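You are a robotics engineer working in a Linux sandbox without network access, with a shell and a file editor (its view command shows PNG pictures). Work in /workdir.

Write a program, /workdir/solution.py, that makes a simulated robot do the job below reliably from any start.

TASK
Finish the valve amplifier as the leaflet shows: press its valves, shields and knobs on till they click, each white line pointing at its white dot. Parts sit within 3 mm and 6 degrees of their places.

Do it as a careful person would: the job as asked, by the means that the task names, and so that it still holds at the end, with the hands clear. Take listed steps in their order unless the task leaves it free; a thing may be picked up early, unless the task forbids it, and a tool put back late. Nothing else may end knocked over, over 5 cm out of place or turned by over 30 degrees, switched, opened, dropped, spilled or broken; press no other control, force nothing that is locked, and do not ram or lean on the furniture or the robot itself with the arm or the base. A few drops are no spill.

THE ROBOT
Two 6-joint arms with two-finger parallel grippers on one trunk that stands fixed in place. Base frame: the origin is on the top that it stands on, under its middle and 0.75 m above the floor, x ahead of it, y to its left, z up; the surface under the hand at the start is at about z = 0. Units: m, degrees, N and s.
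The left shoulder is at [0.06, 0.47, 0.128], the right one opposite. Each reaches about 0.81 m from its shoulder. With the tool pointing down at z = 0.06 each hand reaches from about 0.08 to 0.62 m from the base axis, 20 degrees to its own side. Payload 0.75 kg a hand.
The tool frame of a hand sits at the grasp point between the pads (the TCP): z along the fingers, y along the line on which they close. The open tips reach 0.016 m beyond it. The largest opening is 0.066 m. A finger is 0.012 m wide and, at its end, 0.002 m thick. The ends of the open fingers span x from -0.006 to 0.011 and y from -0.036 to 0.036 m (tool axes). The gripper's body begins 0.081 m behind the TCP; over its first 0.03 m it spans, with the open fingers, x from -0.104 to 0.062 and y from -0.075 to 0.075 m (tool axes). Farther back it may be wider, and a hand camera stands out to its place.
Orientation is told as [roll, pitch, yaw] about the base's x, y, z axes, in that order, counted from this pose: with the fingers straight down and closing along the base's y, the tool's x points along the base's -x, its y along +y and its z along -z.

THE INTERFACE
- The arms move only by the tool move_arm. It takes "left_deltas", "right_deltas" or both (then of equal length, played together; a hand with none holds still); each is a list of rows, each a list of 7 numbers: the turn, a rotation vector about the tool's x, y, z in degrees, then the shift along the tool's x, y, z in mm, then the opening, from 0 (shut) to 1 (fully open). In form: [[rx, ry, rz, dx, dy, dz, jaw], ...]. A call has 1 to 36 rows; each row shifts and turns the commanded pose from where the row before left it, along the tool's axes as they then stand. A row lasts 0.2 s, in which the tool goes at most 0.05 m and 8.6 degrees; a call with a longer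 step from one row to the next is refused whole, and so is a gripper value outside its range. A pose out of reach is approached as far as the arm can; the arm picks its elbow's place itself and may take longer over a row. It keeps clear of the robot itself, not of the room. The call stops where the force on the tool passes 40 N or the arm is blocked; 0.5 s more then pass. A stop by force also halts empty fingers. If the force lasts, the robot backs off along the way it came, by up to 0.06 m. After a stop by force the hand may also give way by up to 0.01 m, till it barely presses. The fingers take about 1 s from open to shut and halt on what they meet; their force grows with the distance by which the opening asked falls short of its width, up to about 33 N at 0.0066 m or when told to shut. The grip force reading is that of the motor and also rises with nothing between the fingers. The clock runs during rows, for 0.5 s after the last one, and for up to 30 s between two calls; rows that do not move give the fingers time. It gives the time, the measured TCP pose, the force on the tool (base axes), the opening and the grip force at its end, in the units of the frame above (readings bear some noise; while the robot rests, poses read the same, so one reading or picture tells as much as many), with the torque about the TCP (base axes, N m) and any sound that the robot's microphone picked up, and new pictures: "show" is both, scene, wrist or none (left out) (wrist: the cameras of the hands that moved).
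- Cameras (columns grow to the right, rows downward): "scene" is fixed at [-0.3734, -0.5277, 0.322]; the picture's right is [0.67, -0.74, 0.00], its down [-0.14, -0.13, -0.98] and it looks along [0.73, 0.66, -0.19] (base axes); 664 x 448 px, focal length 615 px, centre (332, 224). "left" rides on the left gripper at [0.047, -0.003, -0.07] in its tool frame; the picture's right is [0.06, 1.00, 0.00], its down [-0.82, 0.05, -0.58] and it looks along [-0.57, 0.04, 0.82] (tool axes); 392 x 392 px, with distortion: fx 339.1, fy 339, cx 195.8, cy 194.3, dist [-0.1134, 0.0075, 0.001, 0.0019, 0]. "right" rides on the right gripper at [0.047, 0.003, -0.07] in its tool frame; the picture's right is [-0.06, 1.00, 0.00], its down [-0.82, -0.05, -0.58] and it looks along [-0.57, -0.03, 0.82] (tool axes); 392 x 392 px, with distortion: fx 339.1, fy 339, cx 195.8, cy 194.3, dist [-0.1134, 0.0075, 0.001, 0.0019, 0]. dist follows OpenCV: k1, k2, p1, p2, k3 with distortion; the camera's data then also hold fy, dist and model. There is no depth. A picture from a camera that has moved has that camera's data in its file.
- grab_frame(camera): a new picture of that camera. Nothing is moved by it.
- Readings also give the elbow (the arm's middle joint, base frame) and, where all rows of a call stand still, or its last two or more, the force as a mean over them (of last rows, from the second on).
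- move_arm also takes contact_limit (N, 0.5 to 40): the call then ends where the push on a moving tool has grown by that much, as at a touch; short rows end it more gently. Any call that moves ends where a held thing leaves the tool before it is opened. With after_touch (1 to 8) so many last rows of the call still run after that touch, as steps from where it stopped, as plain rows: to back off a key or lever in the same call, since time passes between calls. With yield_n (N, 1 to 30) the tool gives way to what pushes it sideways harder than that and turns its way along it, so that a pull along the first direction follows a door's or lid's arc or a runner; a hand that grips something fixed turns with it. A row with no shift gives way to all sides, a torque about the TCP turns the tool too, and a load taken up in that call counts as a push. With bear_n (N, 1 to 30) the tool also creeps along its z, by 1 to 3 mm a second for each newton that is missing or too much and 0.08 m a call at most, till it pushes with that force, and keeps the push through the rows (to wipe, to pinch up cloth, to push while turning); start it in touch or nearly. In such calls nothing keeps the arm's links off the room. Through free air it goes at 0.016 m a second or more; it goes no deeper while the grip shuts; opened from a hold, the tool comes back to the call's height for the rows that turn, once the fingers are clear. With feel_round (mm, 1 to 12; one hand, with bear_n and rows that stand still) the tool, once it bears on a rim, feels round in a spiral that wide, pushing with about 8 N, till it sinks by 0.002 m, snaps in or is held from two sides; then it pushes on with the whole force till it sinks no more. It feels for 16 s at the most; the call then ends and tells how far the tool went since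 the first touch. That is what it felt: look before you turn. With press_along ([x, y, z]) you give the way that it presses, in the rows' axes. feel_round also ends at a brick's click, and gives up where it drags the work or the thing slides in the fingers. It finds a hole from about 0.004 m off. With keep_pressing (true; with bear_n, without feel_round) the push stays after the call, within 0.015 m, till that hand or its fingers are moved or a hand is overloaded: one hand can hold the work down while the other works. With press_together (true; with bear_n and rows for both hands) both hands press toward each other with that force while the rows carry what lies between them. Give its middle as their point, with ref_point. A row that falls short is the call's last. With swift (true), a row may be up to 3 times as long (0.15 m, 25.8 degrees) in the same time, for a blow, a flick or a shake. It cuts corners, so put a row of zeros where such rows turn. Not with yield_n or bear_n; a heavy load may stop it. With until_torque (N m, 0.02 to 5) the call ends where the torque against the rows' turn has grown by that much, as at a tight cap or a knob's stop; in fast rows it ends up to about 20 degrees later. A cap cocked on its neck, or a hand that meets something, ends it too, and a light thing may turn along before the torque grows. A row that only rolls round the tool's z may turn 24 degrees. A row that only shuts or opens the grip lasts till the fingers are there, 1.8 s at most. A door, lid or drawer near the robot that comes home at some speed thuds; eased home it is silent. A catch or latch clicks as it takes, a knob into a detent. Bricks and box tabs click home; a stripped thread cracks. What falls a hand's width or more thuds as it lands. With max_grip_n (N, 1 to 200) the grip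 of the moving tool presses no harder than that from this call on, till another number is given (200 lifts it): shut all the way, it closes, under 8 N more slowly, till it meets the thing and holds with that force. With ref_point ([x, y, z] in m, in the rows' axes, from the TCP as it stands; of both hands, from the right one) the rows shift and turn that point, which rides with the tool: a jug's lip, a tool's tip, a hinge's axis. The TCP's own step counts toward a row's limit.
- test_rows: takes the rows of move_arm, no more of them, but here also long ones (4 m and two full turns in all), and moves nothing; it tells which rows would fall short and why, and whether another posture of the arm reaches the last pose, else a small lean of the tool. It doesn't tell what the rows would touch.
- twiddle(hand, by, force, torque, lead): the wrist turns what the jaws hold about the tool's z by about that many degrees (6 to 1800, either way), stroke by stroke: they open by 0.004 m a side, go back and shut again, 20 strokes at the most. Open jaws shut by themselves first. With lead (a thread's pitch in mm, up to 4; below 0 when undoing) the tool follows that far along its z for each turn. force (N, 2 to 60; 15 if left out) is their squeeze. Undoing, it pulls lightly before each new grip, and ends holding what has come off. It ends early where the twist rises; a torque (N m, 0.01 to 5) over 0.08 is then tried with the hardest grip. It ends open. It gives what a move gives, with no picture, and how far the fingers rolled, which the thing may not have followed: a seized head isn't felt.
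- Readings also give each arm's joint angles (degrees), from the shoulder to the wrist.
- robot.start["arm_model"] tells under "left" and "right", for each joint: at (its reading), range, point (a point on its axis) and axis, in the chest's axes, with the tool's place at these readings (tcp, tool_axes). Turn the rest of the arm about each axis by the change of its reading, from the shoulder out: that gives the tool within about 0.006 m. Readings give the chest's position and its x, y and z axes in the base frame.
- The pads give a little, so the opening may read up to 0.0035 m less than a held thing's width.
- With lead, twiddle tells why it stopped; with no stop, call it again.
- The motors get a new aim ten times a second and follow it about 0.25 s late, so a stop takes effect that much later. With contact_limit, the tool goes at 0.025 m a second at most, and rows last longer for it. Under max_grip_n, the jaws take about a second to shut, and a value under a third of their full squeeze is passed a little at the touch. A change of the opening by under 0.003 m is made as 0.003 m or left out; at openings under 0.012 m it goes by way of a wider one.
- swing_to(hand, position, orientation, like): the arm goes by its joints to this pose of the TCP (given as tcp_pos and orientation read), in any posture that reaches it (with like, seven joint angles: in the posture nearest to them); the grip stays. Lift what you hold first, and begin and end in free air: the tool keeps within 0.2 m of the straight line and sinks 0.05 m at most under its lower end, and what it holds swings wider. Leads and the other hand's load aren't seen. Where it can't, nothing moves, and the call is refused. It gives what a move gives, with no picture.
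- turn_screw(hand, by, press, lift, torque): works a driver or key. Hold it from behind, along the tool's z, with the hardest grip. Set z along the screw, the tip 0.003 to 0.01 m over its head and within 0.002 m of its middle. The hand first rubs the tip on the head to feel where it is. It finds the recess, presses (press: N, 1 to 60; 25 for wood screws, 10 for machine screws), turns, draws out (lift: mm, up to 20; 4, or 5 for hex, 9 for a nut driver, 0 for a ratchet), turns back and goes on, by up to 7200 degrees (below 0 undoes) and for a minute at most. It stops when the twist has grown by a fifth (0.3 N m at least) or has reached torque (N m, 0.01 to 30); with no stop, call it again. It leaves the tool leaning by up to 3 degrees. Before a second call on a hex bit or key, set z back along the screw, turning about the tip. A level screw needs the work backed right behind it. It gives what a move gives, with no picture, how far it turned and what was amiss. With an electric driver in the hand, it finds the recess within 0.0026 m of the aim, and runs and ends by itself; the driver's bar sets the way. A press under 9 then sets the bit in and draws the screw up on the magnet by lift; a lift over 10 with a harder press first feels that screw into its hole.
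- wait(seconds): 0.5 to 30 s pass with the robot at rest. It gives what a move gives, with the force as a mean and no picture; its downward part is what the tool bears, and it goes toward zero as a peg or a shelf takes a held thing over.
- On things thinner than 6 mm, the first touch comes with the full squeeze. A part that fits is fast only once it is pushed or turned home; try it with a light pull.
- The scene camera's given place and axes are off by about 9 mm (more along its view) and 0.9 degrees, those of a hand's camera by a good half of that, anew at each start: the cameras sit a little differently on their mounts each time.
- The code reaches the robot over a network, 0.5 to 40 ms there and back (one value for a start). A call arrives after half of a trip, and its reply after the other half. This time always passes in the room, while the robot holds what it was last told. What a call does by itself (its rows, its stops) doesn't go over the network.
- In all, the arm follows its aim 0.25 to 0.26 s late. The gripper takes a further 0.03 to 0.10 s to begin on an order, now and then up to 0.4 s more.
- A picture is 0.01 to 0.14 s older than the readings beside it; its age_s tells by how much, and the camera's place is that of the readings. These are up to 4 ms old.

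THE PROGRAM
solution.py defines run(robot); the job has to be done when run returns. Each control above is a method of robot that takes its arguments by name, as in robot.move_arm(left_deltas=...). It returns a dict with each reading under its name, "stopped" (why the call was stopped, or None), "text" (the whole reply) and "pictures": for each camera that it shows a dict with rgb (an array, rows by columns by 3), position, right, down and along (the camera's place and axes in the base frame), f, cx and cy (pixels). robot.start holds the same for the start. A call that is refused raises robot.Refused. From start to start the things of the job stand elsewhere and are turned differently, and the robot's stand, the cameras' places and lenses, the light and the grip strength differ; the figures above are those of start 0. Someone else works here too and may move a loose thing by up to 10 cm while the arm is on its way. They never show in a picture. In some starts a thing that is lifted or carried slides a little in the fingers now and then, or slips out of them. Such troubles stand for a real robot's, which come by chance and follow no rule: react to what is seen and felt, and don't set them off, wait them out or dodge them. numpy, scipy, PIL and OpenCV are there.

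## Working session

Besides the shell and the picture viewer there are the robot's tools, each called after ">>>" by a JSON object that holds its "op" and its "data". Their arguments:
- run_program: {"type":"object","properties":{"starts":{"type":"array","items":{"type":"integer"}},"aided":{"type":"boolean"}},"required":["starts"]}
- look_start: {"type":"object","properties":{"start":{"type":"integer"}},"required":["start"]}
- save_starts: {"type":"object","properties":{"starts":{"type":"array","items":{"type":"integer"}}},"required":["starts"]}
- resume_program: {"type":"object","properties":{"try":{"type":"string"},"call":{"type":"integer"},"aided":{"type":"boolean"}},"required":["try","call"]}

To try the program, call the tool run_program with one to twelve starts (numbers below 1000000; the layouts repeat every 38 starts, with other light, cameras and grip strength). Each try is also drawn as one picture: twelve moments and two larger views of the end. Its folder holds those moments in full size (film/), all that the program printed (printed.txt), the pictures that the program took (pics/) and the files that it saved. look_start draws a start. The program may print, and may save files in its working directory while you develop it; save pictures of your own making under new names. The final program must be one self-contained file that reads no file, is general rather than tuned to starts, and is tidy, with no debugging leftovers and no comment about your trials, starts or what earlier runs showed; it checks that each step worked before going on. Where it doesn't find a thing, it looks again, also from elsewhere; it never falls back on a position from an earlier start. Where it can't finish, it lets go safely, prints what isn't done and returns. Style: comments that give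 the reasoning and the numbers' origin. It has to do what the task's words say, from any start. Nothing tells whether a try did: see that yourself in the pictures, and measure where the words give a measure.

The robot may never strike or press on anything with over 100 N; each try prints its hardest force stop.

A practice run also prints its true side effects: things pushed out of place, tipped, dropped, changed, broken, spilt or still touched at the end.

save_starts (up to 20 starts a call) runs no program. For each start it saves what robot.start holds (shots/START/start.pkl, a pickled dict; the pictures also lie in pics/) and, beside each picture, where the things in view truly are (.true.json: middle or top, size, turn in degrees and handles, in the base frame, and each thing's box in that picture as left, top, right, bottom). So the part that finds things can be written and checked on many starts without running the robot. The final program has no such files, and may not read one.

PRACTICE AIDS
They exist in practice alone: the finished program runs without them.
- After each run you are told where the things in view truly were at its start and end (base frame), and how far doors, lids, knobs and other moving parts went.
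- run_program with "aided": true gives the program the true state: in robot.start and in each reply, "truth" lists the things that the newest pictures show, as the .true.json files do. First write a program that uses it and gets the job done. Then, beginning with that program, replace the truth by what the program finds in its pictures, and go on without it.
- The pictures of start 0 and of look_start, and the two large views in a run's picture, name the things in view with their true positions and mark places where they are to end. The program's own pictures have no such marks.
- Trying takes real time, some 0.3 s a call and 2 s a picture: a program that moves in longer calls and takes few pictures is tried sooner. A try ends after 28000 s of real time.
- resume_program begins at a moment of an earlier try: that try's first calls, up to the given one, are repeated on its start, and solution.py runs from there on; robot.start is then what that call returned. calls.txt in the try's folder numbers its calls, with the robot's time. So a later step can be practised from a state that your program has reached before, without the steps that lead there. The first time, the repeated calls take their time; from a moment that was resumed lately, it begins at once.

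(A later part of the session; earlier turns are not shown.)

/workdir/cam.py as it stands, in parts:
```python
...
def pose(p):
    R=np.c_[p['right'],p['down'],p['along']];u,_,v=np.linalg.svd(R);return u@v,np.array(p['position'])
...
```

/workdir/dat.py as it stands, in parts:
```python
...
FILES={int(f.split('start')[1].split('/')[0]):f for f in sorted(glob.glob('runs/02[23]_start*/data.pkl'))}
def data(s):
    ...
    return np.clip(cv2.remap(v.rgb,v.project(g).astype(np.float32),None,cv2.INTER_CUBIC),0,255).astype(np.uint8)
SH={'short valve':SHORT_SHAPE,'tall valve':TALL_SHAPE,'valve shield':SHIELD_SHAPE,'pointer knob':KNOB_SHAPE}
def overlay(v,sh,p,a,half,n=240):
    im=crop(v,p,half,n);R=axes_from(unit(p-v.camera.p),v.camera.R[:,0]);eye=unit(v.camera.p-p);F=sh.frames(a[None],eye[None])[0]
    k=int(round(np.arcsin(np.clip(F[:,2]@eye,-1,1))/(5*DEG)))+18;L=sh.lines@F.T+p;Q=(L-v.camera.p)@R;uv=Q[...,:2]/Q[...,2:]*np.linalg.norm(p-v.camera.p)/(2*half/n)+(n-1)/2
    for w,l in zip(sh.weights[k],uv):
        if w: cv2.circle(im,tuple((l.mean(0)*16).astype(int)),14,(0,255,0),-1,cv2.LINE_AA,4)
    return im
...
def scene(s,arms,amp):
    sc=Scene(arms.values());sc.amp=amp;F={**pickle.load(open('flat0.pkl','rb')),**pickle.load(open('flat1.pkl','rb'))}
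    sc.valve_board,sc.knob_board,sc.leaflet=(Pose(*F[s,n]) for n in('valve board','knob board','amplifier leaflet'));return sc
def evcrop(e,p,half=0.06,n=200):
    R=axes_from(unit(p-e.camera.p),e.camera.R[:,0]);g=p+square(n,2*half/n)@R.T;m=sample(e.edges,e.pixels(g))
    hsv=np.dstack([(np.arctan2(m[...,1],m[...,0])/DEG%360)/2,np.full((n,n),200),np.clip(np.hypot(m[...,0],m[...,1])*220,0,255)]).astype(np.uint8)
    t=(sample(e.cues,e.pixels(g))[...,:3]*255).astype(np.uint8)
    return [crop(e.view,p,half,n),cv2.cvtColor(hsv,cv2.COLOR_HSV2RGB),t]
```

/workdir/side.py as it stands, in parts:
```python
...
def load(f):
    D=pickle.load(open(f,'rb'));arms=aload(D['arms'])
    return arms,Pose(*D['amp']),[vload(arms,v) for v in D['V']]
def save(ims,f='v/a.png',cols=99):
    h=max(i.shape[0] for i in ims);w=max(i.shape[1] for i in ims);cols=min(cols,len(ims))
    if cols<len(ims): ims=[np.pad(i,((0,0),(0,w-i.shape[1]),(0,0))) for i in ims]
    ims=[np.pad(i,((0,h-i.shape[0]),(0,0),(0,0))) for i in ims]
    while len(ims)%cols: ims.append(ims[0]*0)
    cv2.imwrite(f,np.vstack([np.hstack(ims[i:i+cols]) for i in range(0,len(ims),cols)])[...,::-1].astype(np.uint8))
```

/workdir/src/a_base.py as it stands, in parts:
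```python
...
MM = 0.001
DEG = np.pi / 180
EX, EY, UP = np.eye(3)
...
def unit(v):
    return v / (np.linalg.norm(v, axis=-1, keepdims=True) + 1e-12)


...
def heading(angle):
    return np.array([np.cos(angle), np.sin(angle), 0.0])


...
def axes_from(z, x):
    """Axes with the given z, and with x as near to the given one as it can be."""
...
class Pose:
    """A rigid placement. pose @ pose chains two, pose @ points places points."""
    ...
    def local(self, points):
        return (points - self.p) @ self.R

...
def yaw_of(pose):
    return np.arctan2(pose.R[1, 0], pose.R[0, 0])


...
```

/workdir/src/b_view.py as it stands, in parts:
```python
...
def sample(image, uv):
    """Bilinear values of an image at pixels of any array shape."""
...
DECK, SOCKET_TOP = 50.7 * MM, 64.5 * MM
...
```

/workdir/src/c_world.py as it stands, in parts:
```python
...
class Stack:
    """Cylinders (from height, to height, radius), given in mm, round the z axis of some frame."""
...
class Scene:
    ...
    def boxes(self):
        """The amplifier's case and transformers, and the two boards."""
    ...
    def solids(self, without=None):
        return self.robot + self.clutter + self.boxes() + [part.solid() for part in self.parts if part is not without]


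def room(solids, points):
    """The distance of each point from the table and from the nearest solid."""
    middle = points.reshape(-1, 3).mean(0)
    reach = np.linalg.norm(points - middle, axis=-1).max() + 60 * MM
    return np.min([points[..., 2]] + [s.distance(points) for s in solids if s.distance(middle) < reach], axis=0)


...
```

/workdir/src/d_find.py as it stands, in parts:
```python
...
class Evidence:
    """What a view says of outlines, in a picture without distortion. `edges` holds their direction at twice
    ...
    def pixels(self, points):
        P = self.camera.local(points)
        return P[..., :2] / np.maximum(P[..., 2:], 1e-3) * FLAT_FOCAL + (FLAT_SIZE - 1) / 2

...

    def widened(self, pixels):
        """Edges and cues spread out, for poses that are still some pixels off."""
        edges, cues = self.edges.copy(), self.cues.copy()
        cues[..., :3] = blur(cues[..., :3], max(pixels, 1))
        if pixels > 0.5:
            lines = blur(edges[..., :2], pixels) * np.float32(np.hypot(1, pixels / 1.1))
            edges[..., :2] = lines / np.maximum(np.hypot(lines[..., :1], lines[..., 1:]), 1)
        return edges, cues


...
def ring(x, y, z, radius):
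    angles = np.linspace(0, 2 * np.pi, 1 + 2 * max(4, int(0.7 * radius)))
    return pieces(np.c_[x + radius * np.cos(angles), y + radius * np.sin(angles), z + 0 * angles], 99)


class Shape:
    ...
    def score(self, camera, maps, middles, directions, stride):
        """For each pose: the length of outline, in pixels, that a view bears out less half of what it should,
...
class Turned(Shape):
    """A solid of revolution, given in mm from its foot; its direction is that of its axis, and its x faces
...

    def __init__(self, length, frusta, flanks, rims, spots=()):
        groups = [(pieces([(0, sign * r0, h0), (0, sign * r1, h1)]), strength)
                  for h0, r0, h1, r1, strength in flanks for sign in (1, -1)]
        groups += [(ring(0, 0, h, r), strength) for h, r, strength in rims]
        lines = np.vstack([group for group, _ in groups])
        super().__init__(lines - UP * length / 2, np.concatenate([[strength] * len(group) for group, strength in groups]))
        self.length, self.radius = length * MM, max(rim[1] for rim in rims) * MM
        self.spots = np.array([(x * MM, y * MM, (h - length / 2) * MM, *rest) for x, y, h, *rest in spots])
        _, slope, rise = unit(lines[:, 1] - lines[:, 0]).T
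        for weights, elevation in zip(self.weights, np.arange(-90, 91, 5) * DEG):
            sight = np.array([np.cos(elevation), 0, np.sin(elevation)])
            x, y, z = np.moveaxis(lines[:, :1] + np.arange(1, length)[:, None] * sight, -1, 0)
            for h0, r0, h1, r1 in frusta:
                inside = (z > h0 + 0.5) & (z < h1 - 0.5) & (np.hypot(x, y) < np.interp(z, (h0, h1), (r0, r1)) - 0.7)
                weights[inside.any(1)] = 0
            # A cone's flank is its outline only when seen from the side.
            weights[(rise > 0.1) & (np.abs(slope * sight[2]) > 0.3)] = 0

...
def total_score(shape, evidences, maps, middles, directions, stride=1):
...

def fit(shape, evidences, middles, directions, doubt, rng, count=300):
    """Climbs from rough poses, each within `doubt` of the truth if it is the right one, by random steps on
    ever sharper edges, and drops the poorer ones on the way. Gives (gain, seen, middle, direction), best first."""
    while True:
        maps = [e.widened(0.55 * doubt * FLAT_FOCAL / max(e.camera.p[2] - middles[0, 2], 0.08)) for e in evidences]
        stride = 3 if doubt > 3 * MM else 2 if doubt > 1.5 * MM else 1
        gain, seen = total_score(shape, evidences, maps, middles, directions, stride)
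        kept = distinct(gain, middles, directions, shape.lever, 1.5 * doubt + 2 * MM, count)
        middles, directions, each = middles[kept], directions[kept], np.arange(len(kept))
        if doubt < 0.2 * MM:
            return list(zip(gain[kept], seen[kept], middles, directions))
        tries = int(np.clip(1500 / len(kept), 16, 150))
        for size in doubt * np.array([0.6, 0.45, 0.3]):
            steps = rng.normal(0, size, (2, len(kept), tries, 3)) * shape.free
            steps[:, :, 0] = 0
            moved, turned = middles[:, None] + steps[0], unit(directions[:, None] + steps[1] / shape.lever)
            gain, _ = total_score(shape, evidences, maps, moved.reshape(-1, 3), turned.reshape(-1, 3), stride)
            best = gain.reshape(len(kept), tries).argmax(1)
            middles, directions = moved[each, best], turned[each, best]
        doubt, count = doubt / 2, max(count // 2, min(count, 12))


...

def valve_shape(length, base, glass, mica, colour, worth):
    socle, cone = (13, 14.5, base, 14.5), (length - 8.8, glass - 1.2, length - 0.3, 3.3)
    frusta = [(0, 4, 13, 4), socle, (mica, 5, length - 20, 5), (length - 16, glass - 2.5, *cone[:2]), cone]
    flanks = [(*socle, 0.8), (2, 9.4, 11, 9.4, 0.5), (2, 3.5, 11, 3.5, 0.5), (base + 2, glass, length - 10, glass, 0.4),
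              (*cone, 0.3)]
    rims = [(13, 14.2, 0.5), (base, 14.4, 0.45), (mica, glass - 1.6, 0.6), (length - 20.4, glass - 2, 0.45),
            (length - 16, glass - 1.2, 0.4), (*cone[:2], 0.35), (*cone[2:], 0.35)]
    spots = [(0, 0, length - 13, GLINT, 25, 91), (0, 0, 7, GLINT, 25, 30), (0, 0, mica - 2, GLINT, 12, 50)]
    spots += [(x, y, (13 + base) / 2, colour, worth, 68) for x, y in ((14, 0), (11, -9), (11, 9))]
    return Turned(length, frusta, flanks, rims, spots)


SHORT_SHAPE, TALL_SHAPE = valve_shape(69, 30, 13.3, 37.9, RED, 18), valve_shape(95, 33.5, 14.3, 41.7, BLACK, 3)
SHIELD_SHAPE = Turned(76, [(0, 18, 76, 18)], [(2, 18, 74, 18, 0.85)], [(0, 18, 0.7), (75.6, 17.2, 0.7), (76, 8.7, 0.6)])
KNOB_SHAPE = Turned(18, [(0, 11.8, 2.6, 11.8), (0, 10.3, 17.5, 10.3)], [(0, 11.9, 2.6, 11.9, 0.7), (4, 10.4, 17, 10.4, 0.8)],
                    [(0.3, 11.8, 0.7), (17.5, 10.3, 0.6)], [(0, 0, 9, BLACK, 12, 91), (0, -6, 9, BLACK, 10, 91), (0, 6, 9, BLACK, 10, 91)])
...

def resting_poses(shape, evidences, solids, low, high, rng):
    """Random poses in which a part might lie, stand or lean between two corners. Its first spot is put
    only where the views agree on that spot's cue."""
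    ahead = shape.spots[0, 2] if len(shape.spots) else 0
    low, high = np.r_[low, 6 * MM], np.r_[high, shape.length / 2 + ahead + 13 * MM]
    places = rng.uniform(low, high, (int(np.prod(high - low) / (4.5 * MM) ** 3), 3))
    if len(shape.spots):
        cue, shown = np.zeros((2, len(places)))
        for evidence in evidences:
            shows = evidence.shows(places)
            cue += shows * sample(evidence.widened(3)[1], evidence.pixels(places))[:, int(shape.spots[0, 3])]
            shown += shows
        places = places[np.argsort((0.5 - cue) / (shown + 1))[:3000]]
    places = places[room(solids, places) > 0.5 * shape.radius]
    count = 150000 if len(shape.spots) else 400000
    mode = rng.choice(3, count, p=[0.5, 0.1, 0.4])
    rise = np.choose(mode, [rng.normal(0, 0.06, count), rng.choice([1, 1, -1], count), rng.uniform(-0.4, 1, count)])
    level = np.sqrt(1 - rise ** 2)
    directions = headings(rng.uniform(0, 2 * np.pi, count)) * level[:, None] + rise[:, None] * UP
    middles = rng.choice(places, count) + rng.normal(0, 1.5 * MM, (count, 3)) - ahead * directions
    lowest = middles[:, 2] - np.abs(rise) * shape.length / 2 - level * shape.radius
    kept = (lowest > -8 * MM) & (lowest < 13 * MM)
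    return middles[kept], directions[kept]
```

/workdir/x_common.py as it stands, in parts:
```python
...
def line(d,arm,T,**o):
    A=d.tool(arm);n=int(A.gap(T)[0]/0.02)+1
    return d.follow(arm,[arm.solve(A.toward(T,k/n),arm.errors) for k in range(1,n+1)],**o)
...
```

```bash
cd /workdir && python3 - <<'E'
s=open('src/d_find.py').read()
s=s.replace('''    def widened(self, pixels):
        """Edges and cues spread out, for poses that are still some pixels off."""
        edges, cues = self.edges.copy(), self.cues.copy()
''','''    def widened(self, pixels, others=()):
        """Edges and cues spread out, for poses that are still some pixels off, and without what other parts
        account for."""
        edges, cues = self.edges.copy(), self.cues.copy()
        free = np.ones(edges.shape[:2], np.uint8)
        for part in others:
            if self.camera.local(part.pose.p)[2] > part.kind.length:
                cv2.fillConvexPoly(free, cv2.convexHull(self.pixels(part.pose @ part.kind.skin).astype(np.int32)), 0)
        if others:
            free = cv2.erode(free, None)[..., None]
            edges, cues = edges * free, cues * free
''')
s=s.replace("def fit(shape, evidences, middles, directions, doubt, rng, count=300):","def fit(shape, evidences, middles, directions, doubt, rng, count=300, others=()):")
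s=s.replace("middles[0, 2], 0.08))","middles[0, 2], 0.08), others)")
s=s.replace("def __init__(self, length, frusta, flanks, rims, spots=()):","def __init__(self, name, wanted, body, frusta, flanks, rims, spots=()):\n        self.name, self.wanted, length = name, wanted, body[-1][1]\n        self.body = np.array(body) - [length / 2, length / 2, 0]\n        self.skin = np.vstack([ring(0, 0, h, r)[:, 0] for low, high, r in self.body\n                               for h in np.linspace(low, high, 2 + int((high - low) / 10))]) * MM")
s=s.replace("def valve_shape(length,","def valve_shape(name, length,").replace("return Turned(length, frusta,","body = [(0, 13, 4), (13, base, 14.7), (base, length - 8, glass), (length - 8, length - 4, 8), (length - 4, length, 4)]\n    return Turned(name, 2, body, frusta,")
s=s.replace("valve_shape(69,",'valve_shape("short valve", 69,').replace("valve_shape(95,",'valve_shape("tall valve", 95,').replace("Turned(76,",'Turned("shield", 2, [(0, 76, 18.2)],').replace("Turned(18,",'Turned("knob", 3, [(0, 2.6, 11.5), (2.6, 18, 10.2)],')
s=s.replace("SHORT_SHAPE","SHORT").replace("TALL_SHAPE","TALL").replace("SHIELD_SHAPE","SHIELD").replace("KNOB_SHAPE","KNOB")
s=s.replace("def resting_poses(shape, evidences, solids, low, high, rng):","def resting_poses(shape, evidences, scene, low, high, rng):").replace("evidence.widened(3)[1]","evidence.widened(3, scene.parts)[1]").replace("room(solids, places)","room(scene.solids(), places)")
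s+='''

class Part:
    """A loose or fitted part. Its pose lies at its middle, z along its axis and, once `lined`, x toward its
    white line."""

    def __init__(self, kind, middle, axis):
        self.kind, self.pose, self.lined = kind, Pose(axes_from(axis, EX), middle), False

    def solid(self):
        return Stack(self.pose, self.kind.body)

    def rests(self, scene):
        """Whether it touches something without being inside it. A spigot may be in a hole."""
        gaps = room(scene.solids(self), self.pose @ self.kind.skin)
        return gaps.min() < 4 * MM and gaps[np.hypot(*self.kind.skin[:, :2].T) > 5 * MM].min() > -5 * MM


def find_parts(kinds, evidences, scene, low, high, rng):
    """Adds missing parts to the scene, the surest first, since each then accounts for what it covers."""
    def missing():
        return [kind for kind in kinds if sum(part.kind is kind for part in scene.parts) < kind.wanted]

    while missing():
        known, pool = len(scene.parts), []
        for kind in missing():
            poses = resting_poses(kind, evidences, scene, low, high, rng)
            pool += [Part(kind, *found[2:]) for found in fit(kind, evidences, *poses, 5 * MM, rng, 400, scene.parts)]
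        bar = 0
        while True:
            maps = [evidence.widened(0, scene.parts) for evidence in evidences]
            pool = [part for part in pool if part.kind in missing()]
            scores = [(*np.ravel(total_score(part.kind, evidences, maps, part.pose.p[None], part.pose.R[None, :, 2])), part)
                      for part in pool if part.rests(scene)]
            gain, seen, part = max(scores, key=lambda score: score[0], default=(0, 1, None))
            if gain < max(40, 0.04 * seen):
                break
            part.score = gain, gain / seen, len(scene.parts) - known
            scene.parts.append(part)
        if len(scene.parts) == known:
            break
    return missing()
'''
open('src/d_find.py','w').write(s)
s=open('dat.py').read().replace("_SHAPE","").replace("return sc\n","sc.clutter=[];return sc\n")
open('dat.py','w').write(s)
E
cat > t5.py <<'E'
import sys
exec(open('dat.py').read())
rng=np.random.default_rng(0);out={}
for s in list(FILES)[int(sys.argv[1])::2]:
    arms,amp,V,P,T=data(s);sc=scene(s,arms,amp);t0=time.time()
    E=[Evidence(v,sc.boxes()) for v in V if v.tag=='survey'];y=amp.p[1]
    m=find_parts((SHORT,TALL),[e for e in E if e.view.arm.side=='left'],sc,(.08,y+.05),(.54,y+.45),rng)
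    m+=find_parts((SHIELD,KNOB),[e for e in E if e.view.arm.side=='right'],sc,(.08,y-.42),(.54,y-.05),rng);o=[]
    for p in sc.parts:
        t=min([t for t in P if SH[t['name']] is p.kind],key=lambda t:np.linalg.norm(t['c']-p.pose.p));d=np.linalg.norm(t['c']-p.pose.p)/MM;tl=np.arccos(p.pose.R[2,2])/DEG
        o.append('%s%s %.0f/%.2f'%(p.kind.name[:3],'' if d<4 and abs(tl-t['tilt'])<8 else '!!(%.0f,%.0f,%d)'%(d,tl,t['tilt']),*p.score[:2]))
    print(s,'%.0fs'%(time.time()-t0),[k.name for k in m] or '',' '.join(o),flush=True)
    out[s]=[(p.kind.name,p.pose.R,p.pose.p) for p in sc.parts]
pickle.dump(out,open('parts%s.pkl'%sys.argv[1],'wb'))
E
export OMP_NUM_THREADS=1 OPENBLAS_NUM_THREADS=1; (python3 t5.py 0 & python3 t5.py 1; wait)
```

```text
23 25s  tal 733/0.24 sho 572/0.32 tal 569/0.16 sho 532/0.31 shi 530/0.24 kno 318/0.29 kno 297/0.29 shi 204/0.10 kno 177/0.21
1 34s  tal 996/0.28 sho 740/0.26 sho 532/0.22 tal 475/0.20 shi 748/0.24 kno 542/0.36 shi 474/0.33 kno 311/0.28 kno!!(3,109,88) 135/0.16
12 24s  tal 1033/0.28 sho 988/0.31 sho 409/0.25 tal 222/0.13 shi 1071/0.34 shi 857/0.36 kno 460/0.30 kno 312/0.30 kno 297/0.26
0 25s  tal 791/0.29 sho 760/0.28 sho 626/0.21 tal 408/0.17 shi 659/0.22 shi 642/0.29 kno 387/0.32 kno 271/0.31 kno 185/0.20
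18 27s  tal 733/0.19 sho 449/0.24 sho 426/0.19 tal 397/0.16 shi 1131/0.36 shi 783/0.38 kno 375/0.33 kno 375/0.31 kno 342/0.27
14 24s  tal 907/0.25 tal 708/0.26 sho 569/0.19 sho 414/0.14 shi 896/0.36 shi 515/0.38 kno 488/0.35 kno 319/0.29 kno 199/0.19
2 30s  sho 728/0.24 sho 553/0.22 tal 298/0.13 tal 239/0.11 shi 824/0.36 shi 570/0.39 kno 351/0.33 kno 336/0.36 kno 291/0.41
19 34s  sho 883/0.30 tal 851/0.28 sho 552/0.28 tal 295/0.15 shi 1030/0.34 shi 992/0.47 kno 389/0.37 kno 373/0.33 kno 220/0.21
27 37s  sho 789/0.24 tal 667/0.21 sho 485/0.19 tal 233/0.12 shi 1037/0.41 shi 709/0.34 kno 409/0.33 kno 175/0.16 kno 149/0.17
20 27s  tal 1009/0.23 sho 719/0.25 sho 376/0.13 tal 278/0.12 shi 1117/0.33 shi 576/0.29 kno 520/0.35 kno 435/0.32 kno 375/0.32
5 34s  tal 633/0.17 sho 564/0.25 tal 555/0.19 sho 429/0.16 shi 1043/0.35 shi 502/0.29 kno 267/0.26 kno 195/0.27 kno 183/0.22
7 37s  tal 904/0.27 sho 707/0.20 sho 561/0.19 tal 212/0.09 shi 616/0.35 shi 600/0.24 kno 252/0.17 kno!!(1,9,0) 175/0.14 kno 61/0.08
9 28s  sho 713/0.31 tal 693/0.23 sho 564/0.21 tal 348/0.13 shi 936/0.38 shi 677/0.28 kno 327/0.23 kno 316/0.29 kno 216/0.19
```

```bash
cd /workdir
python3 - <<'E'
s=open('/workdir/src/d_find.py').read()
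s=s.replace('''def find_parts(''','''def find_line(kind, pose, evidences, others=()):
    """Looks all round a part for its white line, which unlike a highlight stays put from view to view.
    Gives the line's angle about the pose's z, how many views saw it, and how clearly."""
    angles = np.arange(0, 360, 1.0) * DEG
    turns = Rotation.from_rotvec(angles[:, None] * UP).as_matrix()
    points, normals = (np.einsum("aij,kj->aki", pose.R @ turns, kind.stripe[:, k]) for k in (0, 1))
    across = (pose.R @ turns)[:, None, :, 1] * MM
    total, views = np.zeros((2, len(angles)))
    for evidence in evidences:
        places = pose.p + points
        sight = unit(evidence.camera.p - places)
        facing = np.sum(sight * normals, -1)
        found = sample(evidence.widened(0, others)[0], evidence.pixels(places))
        shows = (facing > 0.2) & (found[..., 2] > evidence.camera.local(places)[..., 2] - 3 * MM)
        shows &= np.abs(np.sum(sight * across / MM, -1)) < 0.85
        white = evidence.picture[..., 1:].mean(-1)
        left, *middle, right = (sample(white, evidence.pixels(places + across * y)) for y in kind.stripe_width * np.array([-1.1, -0.3, 0, 0.3, 1.1]))
        contrast = np.tanh((np.mean(middle, 0) - (left + right) / 2 - 0.3 * np.abs(left - right)) / 1.2)
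        weight = np.minimum(shows.sum(1) / 3, 1)
        total += weight * (contrast * shows).sum(1) / np.maximum(shows.sum(1), 1)
        views += weight
    clarity = total / (views + 1)
    best = clarity.argmax()
    near = np.arange(best - 8, best + 9)
    peak = np.maximum(clarity[near % 360] - 0.6 * clarity[best], 1e-9)
    rival = np.roll(clarity, -best)[25:-25].max()
    return peak @ near / peak.sum() * DEG, views[best], clarity[best], rival


def find_parts(''')
s+='''

for kind, base in ((SHORT, 30), (TALL, 33.5)):
    kind.stripe = np.array([[(14.6 * MM, 0, h * MM - kind.length / 2), EX] for h in np.linspace(15, base - 2, 5)])
    kind.stripe_width = 3.3
KNOB.stripe = np.array([[(r * MM, 0, 9 * MM), UP] for r in (4, 5.5, 7, 8.5, 9.3)] + [[(10.4 * MM, 0, h * MM), EX] for h in (-3, 1, 5)])
KNOB.stripe_width = 2.4
'''
open('/workdir/src/d_find.py','w').write(s)
E
cat > t6.py <<'E'
import sys
exec(open('dat.py').read())
rng=np.random.default_rng(0);PP={**pickle.load(open('parts0.pkl','rb')),**pickle.load(open('parts1.pkl','rb'))}
for s in list(FILES)[int(sys.argv[1])::2]:
    arms,amp,V,P,T=data(s);sc=scene(s,arms,amp);K={k.name:k for k in SH.values()};sc.parts=[Part(K[n],p,R[:,2]) for n,R,p in PP[s]]
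    dy=yaw_of(amp)/DEG-[t for t in T if t['name']=='valve amplifier'][0]['yaw']
    for p in sc.parts:
        i=int(np.argmin([np.linalg.norm(t['c']-p.pose.p) for t in P]));t=P[i];E=[Evidence(v,sc.boxes()) for v in V if v.tag==i];oth=[o for o in sc.parts if o is not p]
        if len(E)<2: continue
        a=p.pose.R[:,2];n=40
        r=[fit(p.kind,E,np.tile(p.pose.p,(n,1)),unit(sg*a+rng.normal(0,.002/p.kind.lever,(n,3))),2*MM,rng,8,oth)[0] for sg in(1,-1)]
        g,sn,m,ax=max(r,key=lambda x:x[0]);pose=Pose(axes_from(ax,EX),m);L=''
        if p.kind is not SHIELD:
            an,nv,cl,rv=find_line(p.kind,pose,E,oth);dv=pose.R@heading(an)
            L='line n%.1f %.2f/%.2f z%.1f'%(nv,cl,rv,dv[2])+(' err %.1f'%((np.arctan2(dv[1],dv[0])/DEG-dy-t['yaw']+(135 if p.kind is KNOB else 90)+180)%360-180) if t['tilt']==0 else '')
        print(p.kind.name[:3],'U' if t['tilt']==0 else 'L',s,'%.0f/%.2f flip %.0f'%(g,g/sn,r[0][0]-r[1][0]),'dp %.1f'%(np.linalg.norm(m-p.pose.p)/MM),'dt %.1f'%(np.arccos(ax[2])/DEG-t['tilt']),L)
E
export OMP_NUM_THREADS=1 OPENBLAS_NUM_THREADS=1; (python3 t6.py 0 >o0.txt & python3 t6.py 1 > o1.txt; wait); cat o0.txt o1.txt | sort -k1,2 -s | awk '!/^kno U/ || NR%2' | awk '!/^shi/ || $6<60' | paste - -
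```

```text
kno L 1 124/0.20 flip -28 dp 8.2 dt -13.8 line n4.0 0.04/0.00 z0.7	kno L 14 144/0.25 flip 18 dp 1.3 dt -2.4 line n4.0 0.62/-0.01 z0.3
kno L 19 127/0.22 flip 59 dp 1.6 dt 3.8 line n4.0 0.57/0.04 z-0.6	kno L 5 122/0.22 flip 55 dp 1.0 dt 5.1 line n4.0 0.44/0.01 z0.9
kno L 5 138/0.25 flip 44 dp 0.6 dt 1.3 line n4.0 0.17/0.10 z0.9	kno L 5 184/0.30 flip 55 dp 0.3 dt 1.8 line n4.0 0.62/0.02 z-0.4
kno L 2 227/0.39 flip 53 dp 0.2 dt -2.0 line n1.0 0.15/0.04 z-0.9	kno L 27 135/0.25 flip 42 dp 1.0 dt 2.5 line n4.0 0.62/0.00 z0.5
kno L 7 -28/-0.05 flip -6 dp 6.4 dt 6.0 line n2.0 0.04/0.00 z0.5	kno U 1 207/0.33 flip -31 dp 3.3 dt 163.5 line n0.0 0.00/0.00 z0.3 err 146.2
kno U 0 214/0.35 flip 37 dp 0.3 dt 2.5 line n4.0 0.58/-0.00 z-0.0 err 3.3	kno U 14 230/0.38 flip 40 dp 0.6 dt 1.9 line n4.0 0.61/0.00 z0.0 err 0.9
kno U 19 214/0.36 flip 41 dp 0.5 dt 1.6 line n4.0 0.65/0.00 z-0.0 err 0.6	kno U 20 239/0.40 flip 71 dp 1.1 dt 3.2 line n4.0 0.51/-0.00 z-0.1 err -1.8
kno U 20 231/0.39 flip 73 dp 1.5 dt 2.7 line n4.0 0.52/-0.01 z-0.0 err -0.7	kno U 9 175/0.30 flip 12 dp 1.4 dt 6.4 line n4.0 0.50/-0.00 z-0.1 err 4.9
kno U 23 242/0.40 flip -5 dp 4.8 dt 165.6 line n0.3 0.03/0.00 z0.2 err 126.2	kno U 23 227/0.31 flip 9 dp 2.4 dt 5.5 line n4.0 0.64/-0.01 z0.1 err 1.8
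kno U 12 191/0.32 flip 60 dp 0.2 dt 2.2 line n4.0 0.57/0.01 z-0.0 err -0.2	kno U 18 220/0.37 flip 40 dp 0.7 dt 1.7 line n4.0 0.61/-0.01 z-0.0 err 0.2
kno U 18 168/0.27 flip 32 dp 0.6 dt 1.9 line n4.0 0.62/-0.01 z-0.0 err -2.5	kno U 2 207/0.33 flip 2 dp 0.5 dt 3.4 line n4.0 0.63/0.00 z-0.1 err -3.2
kno U 27 138/0.23 flip 14 dp 0.5 dt 2.8 line n4.0 0.64/-0.00 z-0.0 err -1.4	kno U 7 168/0.28 flip 30 dp 0.9 dt 6.0 line n4.0 0.38/-0.00 z-0.1 err 1.4
shi L 1 359/0.28 flip 20 dp 0.6 dt 0.2 	shi L 1 276/0.20 flip -11 dp 1.6 dt -28.0 
shi L 0 357/0.32 flip 24 dp 0.8 dt 0.1 	shi L 0 498/0.43 flip -21 dp 1.2 dt -1.5 
shi L 19 380/0.35 flip 36 dp 0.7 dt 0.7 	shi L 19 531/0.54 flip 5 dp 0.6 dt 1.0 
shi L 20 354/0.31 flip 15 dp 1.0 dt 1.8 	shi L 20 387/0.35 flip -17 dp 1.1 dt -0.2 
shi L 5 369/0.33 flip 12 dp 0.5 dt 0.7 	shi L 9 290/0.26 flip 6 dp 0.5 dt 1.1 
shi L 23 437/0.34 flip -14 dp 1.1 dt -3.2 	shi L 23 121/0.11 flip -51 dp 5.7 dt -1.4 
shi L 12 338/0.29 flip -31 dp 0.9 dt -2.0 	shi L 12 437/0.38 flip 19 dp 0.2 dt 0.7 
shi L 18 475/0.42 flip 51 dp 0.2 dt 0.4 	shi L 2 352/0.34 flip 33 dp 0.4 dt 0.6 
shi L 27 505/0.46 flip 30 dp 1.0 dt 0.3 	shi L 27 495/0.44 flip 11 dp 0.6 dt 0.4 
shi L 7 341/0.30 flip 37 dp 0.6 dt 1.3 	shi L 7 289/0.24 flip -22 dp 2.0 dt -4.1 
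sho L 0 358/0.22 flip 493 dp 0.7 dt 1.4 line n3.0 0.10/0.00 z0.7	sho L 14 298/0.19 flip 407 dp 1.3 dt 2.4 line n4.0 0.01/0.00 z0.9
sho L 14 238/0.15 flip 390 dp 1.2 dt 0.5 line n4.0 0.57/0.00 z0.9	sho L 19 499/0.30 flip 598 dp 0.8 dt -1.6 line n4.0 0.01/0.00 z1.0
sho L 20 271/0.18 flip 292 dp 1.1 dt -1.0 line n2.0 0.40/0.03 z0.4	sho L 5 505/0.29 flip 598 dp 1.5 dt 0.2 line n2.0 0.36/0.02 z0.2
sho L 5 246/0.18 flip 326 dp 3.1 dt 2.3 line n3.0 0.29/0.04 z0.5	sho L 9 367/0.22 flip 494 dp 1.1 dt 0.2 line n3.0 0.09/0.00 z0.8
sho L 12 375/0.29 flip 124 dp 0.4 dt 0.3 line n2.0 0.48/0.06 z0.4	sho L 18 375/0.23 flip 491 dp 0.2 dt -1.7 line n2.0 0.04/0.00 z0.7
sho L 18 384/0.23 flip 533 dp 0.5 dt 2.0 line n4.0 0.44/0.02 z1.0	sho L 2 470/0.28 flip 604 dp 0.7 dt -0.9 line n2.0 0.05/0.02 z0.7
sho L 2 383/0.24 flip 538 dp 0.6 dt 0.7 line n3.0 0.04/0.00 z0.9	sho L 27 325/0.25 flip 347 dp 0.3 dt 0.1 line n1.0 0.12/0.01 z0.5
sho L 27 294/0.18 flip 438 dp 1.2 dt -0.4 line n3.0 0.18/0.01 z0.8	sho L 7 388/0.23 flip 515 dp 0.7 dt 0.3 line n4.0 0.02/0.00 z0.9
sho L 7 211/0.17 flip 290 dp 0.7 dt -1.4 line n2.0 0.43/0.06 z0.9	sho U 0 377/0.29 flip 363 dp 0.4 dt 2.1 line n1.0 0.27/0.01 z-0.0 err 5.6
sho U 19 414/0.31 flip 343 dp 1.2 dt 0.6 line n1.0 0.24/0.02 z0.0 err 0.5	sho U 20 368/0.26 flip 374 dp 0.4 dt 2.2 line n1.0 0.18/0.00 z-0.0 err -5.5
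sho U 9 399/0.31 flip 344 dp 0.1 dt 1.5 line n1.0 0.36/0.04 z-0.0 err 2.8	sho U 23 340/0.24 flip 27 dp 2.5 dt 2.1 line n1.0 0.22/0.00 z-0.0 err -9.6
sho U 23 435/0.29 flip 275 dp 1.2 dt 1.8 line n1.0 0.31/0.00 z-0.0 err -2.0	sho U 12 441/0.32 flip 270 dp 0.3 dt 0.8 line n1.0 0.22/-0.01 z-0.0 err 0.7
tal L 1 379/0.25 flip 275 dp 0.3 dt -0.6 line n0.0 0.00/0.00 z0.0	tal L 0 412/0.26 flip 342 dp 0.7 dt 1.0 line n4.0 0.08/0.00 z0.9
tal L 19 353/0.22 flip 372 dp 1.3 dt 1.7 line n2.0 0.14/0.11 z0.8	tal L 20 258/0.17 flip 192 dp 1.0 dt 1.3 line n4.0 0.49/0.00 z1.0
tal L 5 441/0.27 flip 375 dp 0.6 dt 0.5 line n4.0 0.05/0.00 z1.0	tal L 5 346/0.24 flip 288 dp 0.7 dt -0.0 line n4.0 0.03/0.00 z0.9
tal L 9 254/0.17 flip 273 dp 1.6 dt 0.9 line n4.0 0.49/0.09 z0.7	tal L 23 497/0.28 flip 330 dp 0.2 dt -3.1 line n4.0 0.05/0.02 z0.9
tal L 23 400/0.22 flip 341 dp 1.2 dt 1.8 line n4.0 0.63/0.13 z0.8	tal L 12 329/0.21 flip 268 dp 1.1 dt 1.8 line n4.0 0.65/0.06 z1.0
tal L 18 358/0.23 flip 309 dp 0.6 dt 0.2 line n4.0 0.10/0.04 z0.9	tal L 18 315/0.22 flip 215 dp 0.2 dt -0.8 line n1.0 0.10/0.06 z-0.4
tal L 2 229/0.17 flip 234 dp 0.3 dt 0.0 line n4.0 0.36/0.03 z1.0	tal L 27 367/0.24 flip 352 dp 0.5 dt -0.9 line n4.0 0.03/0.00 z1.0
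tal L 7 119/0.09 flip 157 dp 2.3 dt 1.3 line n4.0 0.56/0.15 z0.9	tal U 1 495/0.33 flip 288 dp 0.1 dt 0.7 line n2.0 0.16/0.00 z-0.0 err 0.9
tal U 0 375/0.27 flip 238 dp 0.7 dt 0.5 line n2.0 0.10/0.02 z-0.0 err 2.3	tal U 14 364/0.30 flip 272 dp 0.4 dt 0.1 line n1.0 0.36/0.00 z0.0 err 0.4
tal U 14 345/0.30 flip 214 dp 0.2 dt 0.5 line n1.0 0.30/0.09 z0.0 err 0.4	tal U 19 369/0.30 flip 232 dp 0.6 dt 0.9 line n2.0 0.33/0.00 z-0.0 err -2.5
tal U 20 411/0.28 flip 257 dp 0.5 dt 0.2 line n1.0 0.23/0.01 z-0.0 err -4.0	tal U 9 365/0.29 flip 225 dp 0.1 dt 0.7 line n1.7 0.23/0.00 z-0.0 err 1.5
tal U 12 490/0.34 flip 340 dp 0.9 dt 0.5 line n0.0 0.00/0.00 z0.0 err -46.3	tal U 7 366/0.29 flip 187 dp 0.2 dt 0.4 line n1.0 0.41/0.01 z-0.0 err 0.3
```

```bash
cd /workdir && python3 - <<'E'
exec(open('dat.py').read())
PP={**pickle.load(open('parts0.pkl','rb')),**pickle.load(open('parts1.pkl','rb'))};ims=[]
for s in (1,7):
    arms,amp,V,P,T=data(s);sc=scene(s,arms,amp)
    i=[i for i,t in enumerate(P) if t['name']=='pointer knob' and t['tilt']>80][0]
    n,R,p=min(PP[s],key=lambda x:np.linalg.norm(x[2]-P[i]['c']));print(p-P[i]['c'],R[:,2])
    E=[Evidence(v,sc.boxes()) for v in V if v.tag==i]
    for e in E:
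        c=evcrop(e,p,0.025,170);o=overlay(e.view,KNOB,p,R[:,2],0.025,170);ims+=[(255*(o/255)**0.6).astype(np.uint8),c[1]]
save(ims,cols=8)
E
```

```text
[-0.0003 -0.0024  0.0023] [ 0.0558  0.9411 -0.3333]
[-0.0001 -0.0001 -0.0013] [-0.1074  0.994   0.0182]
```

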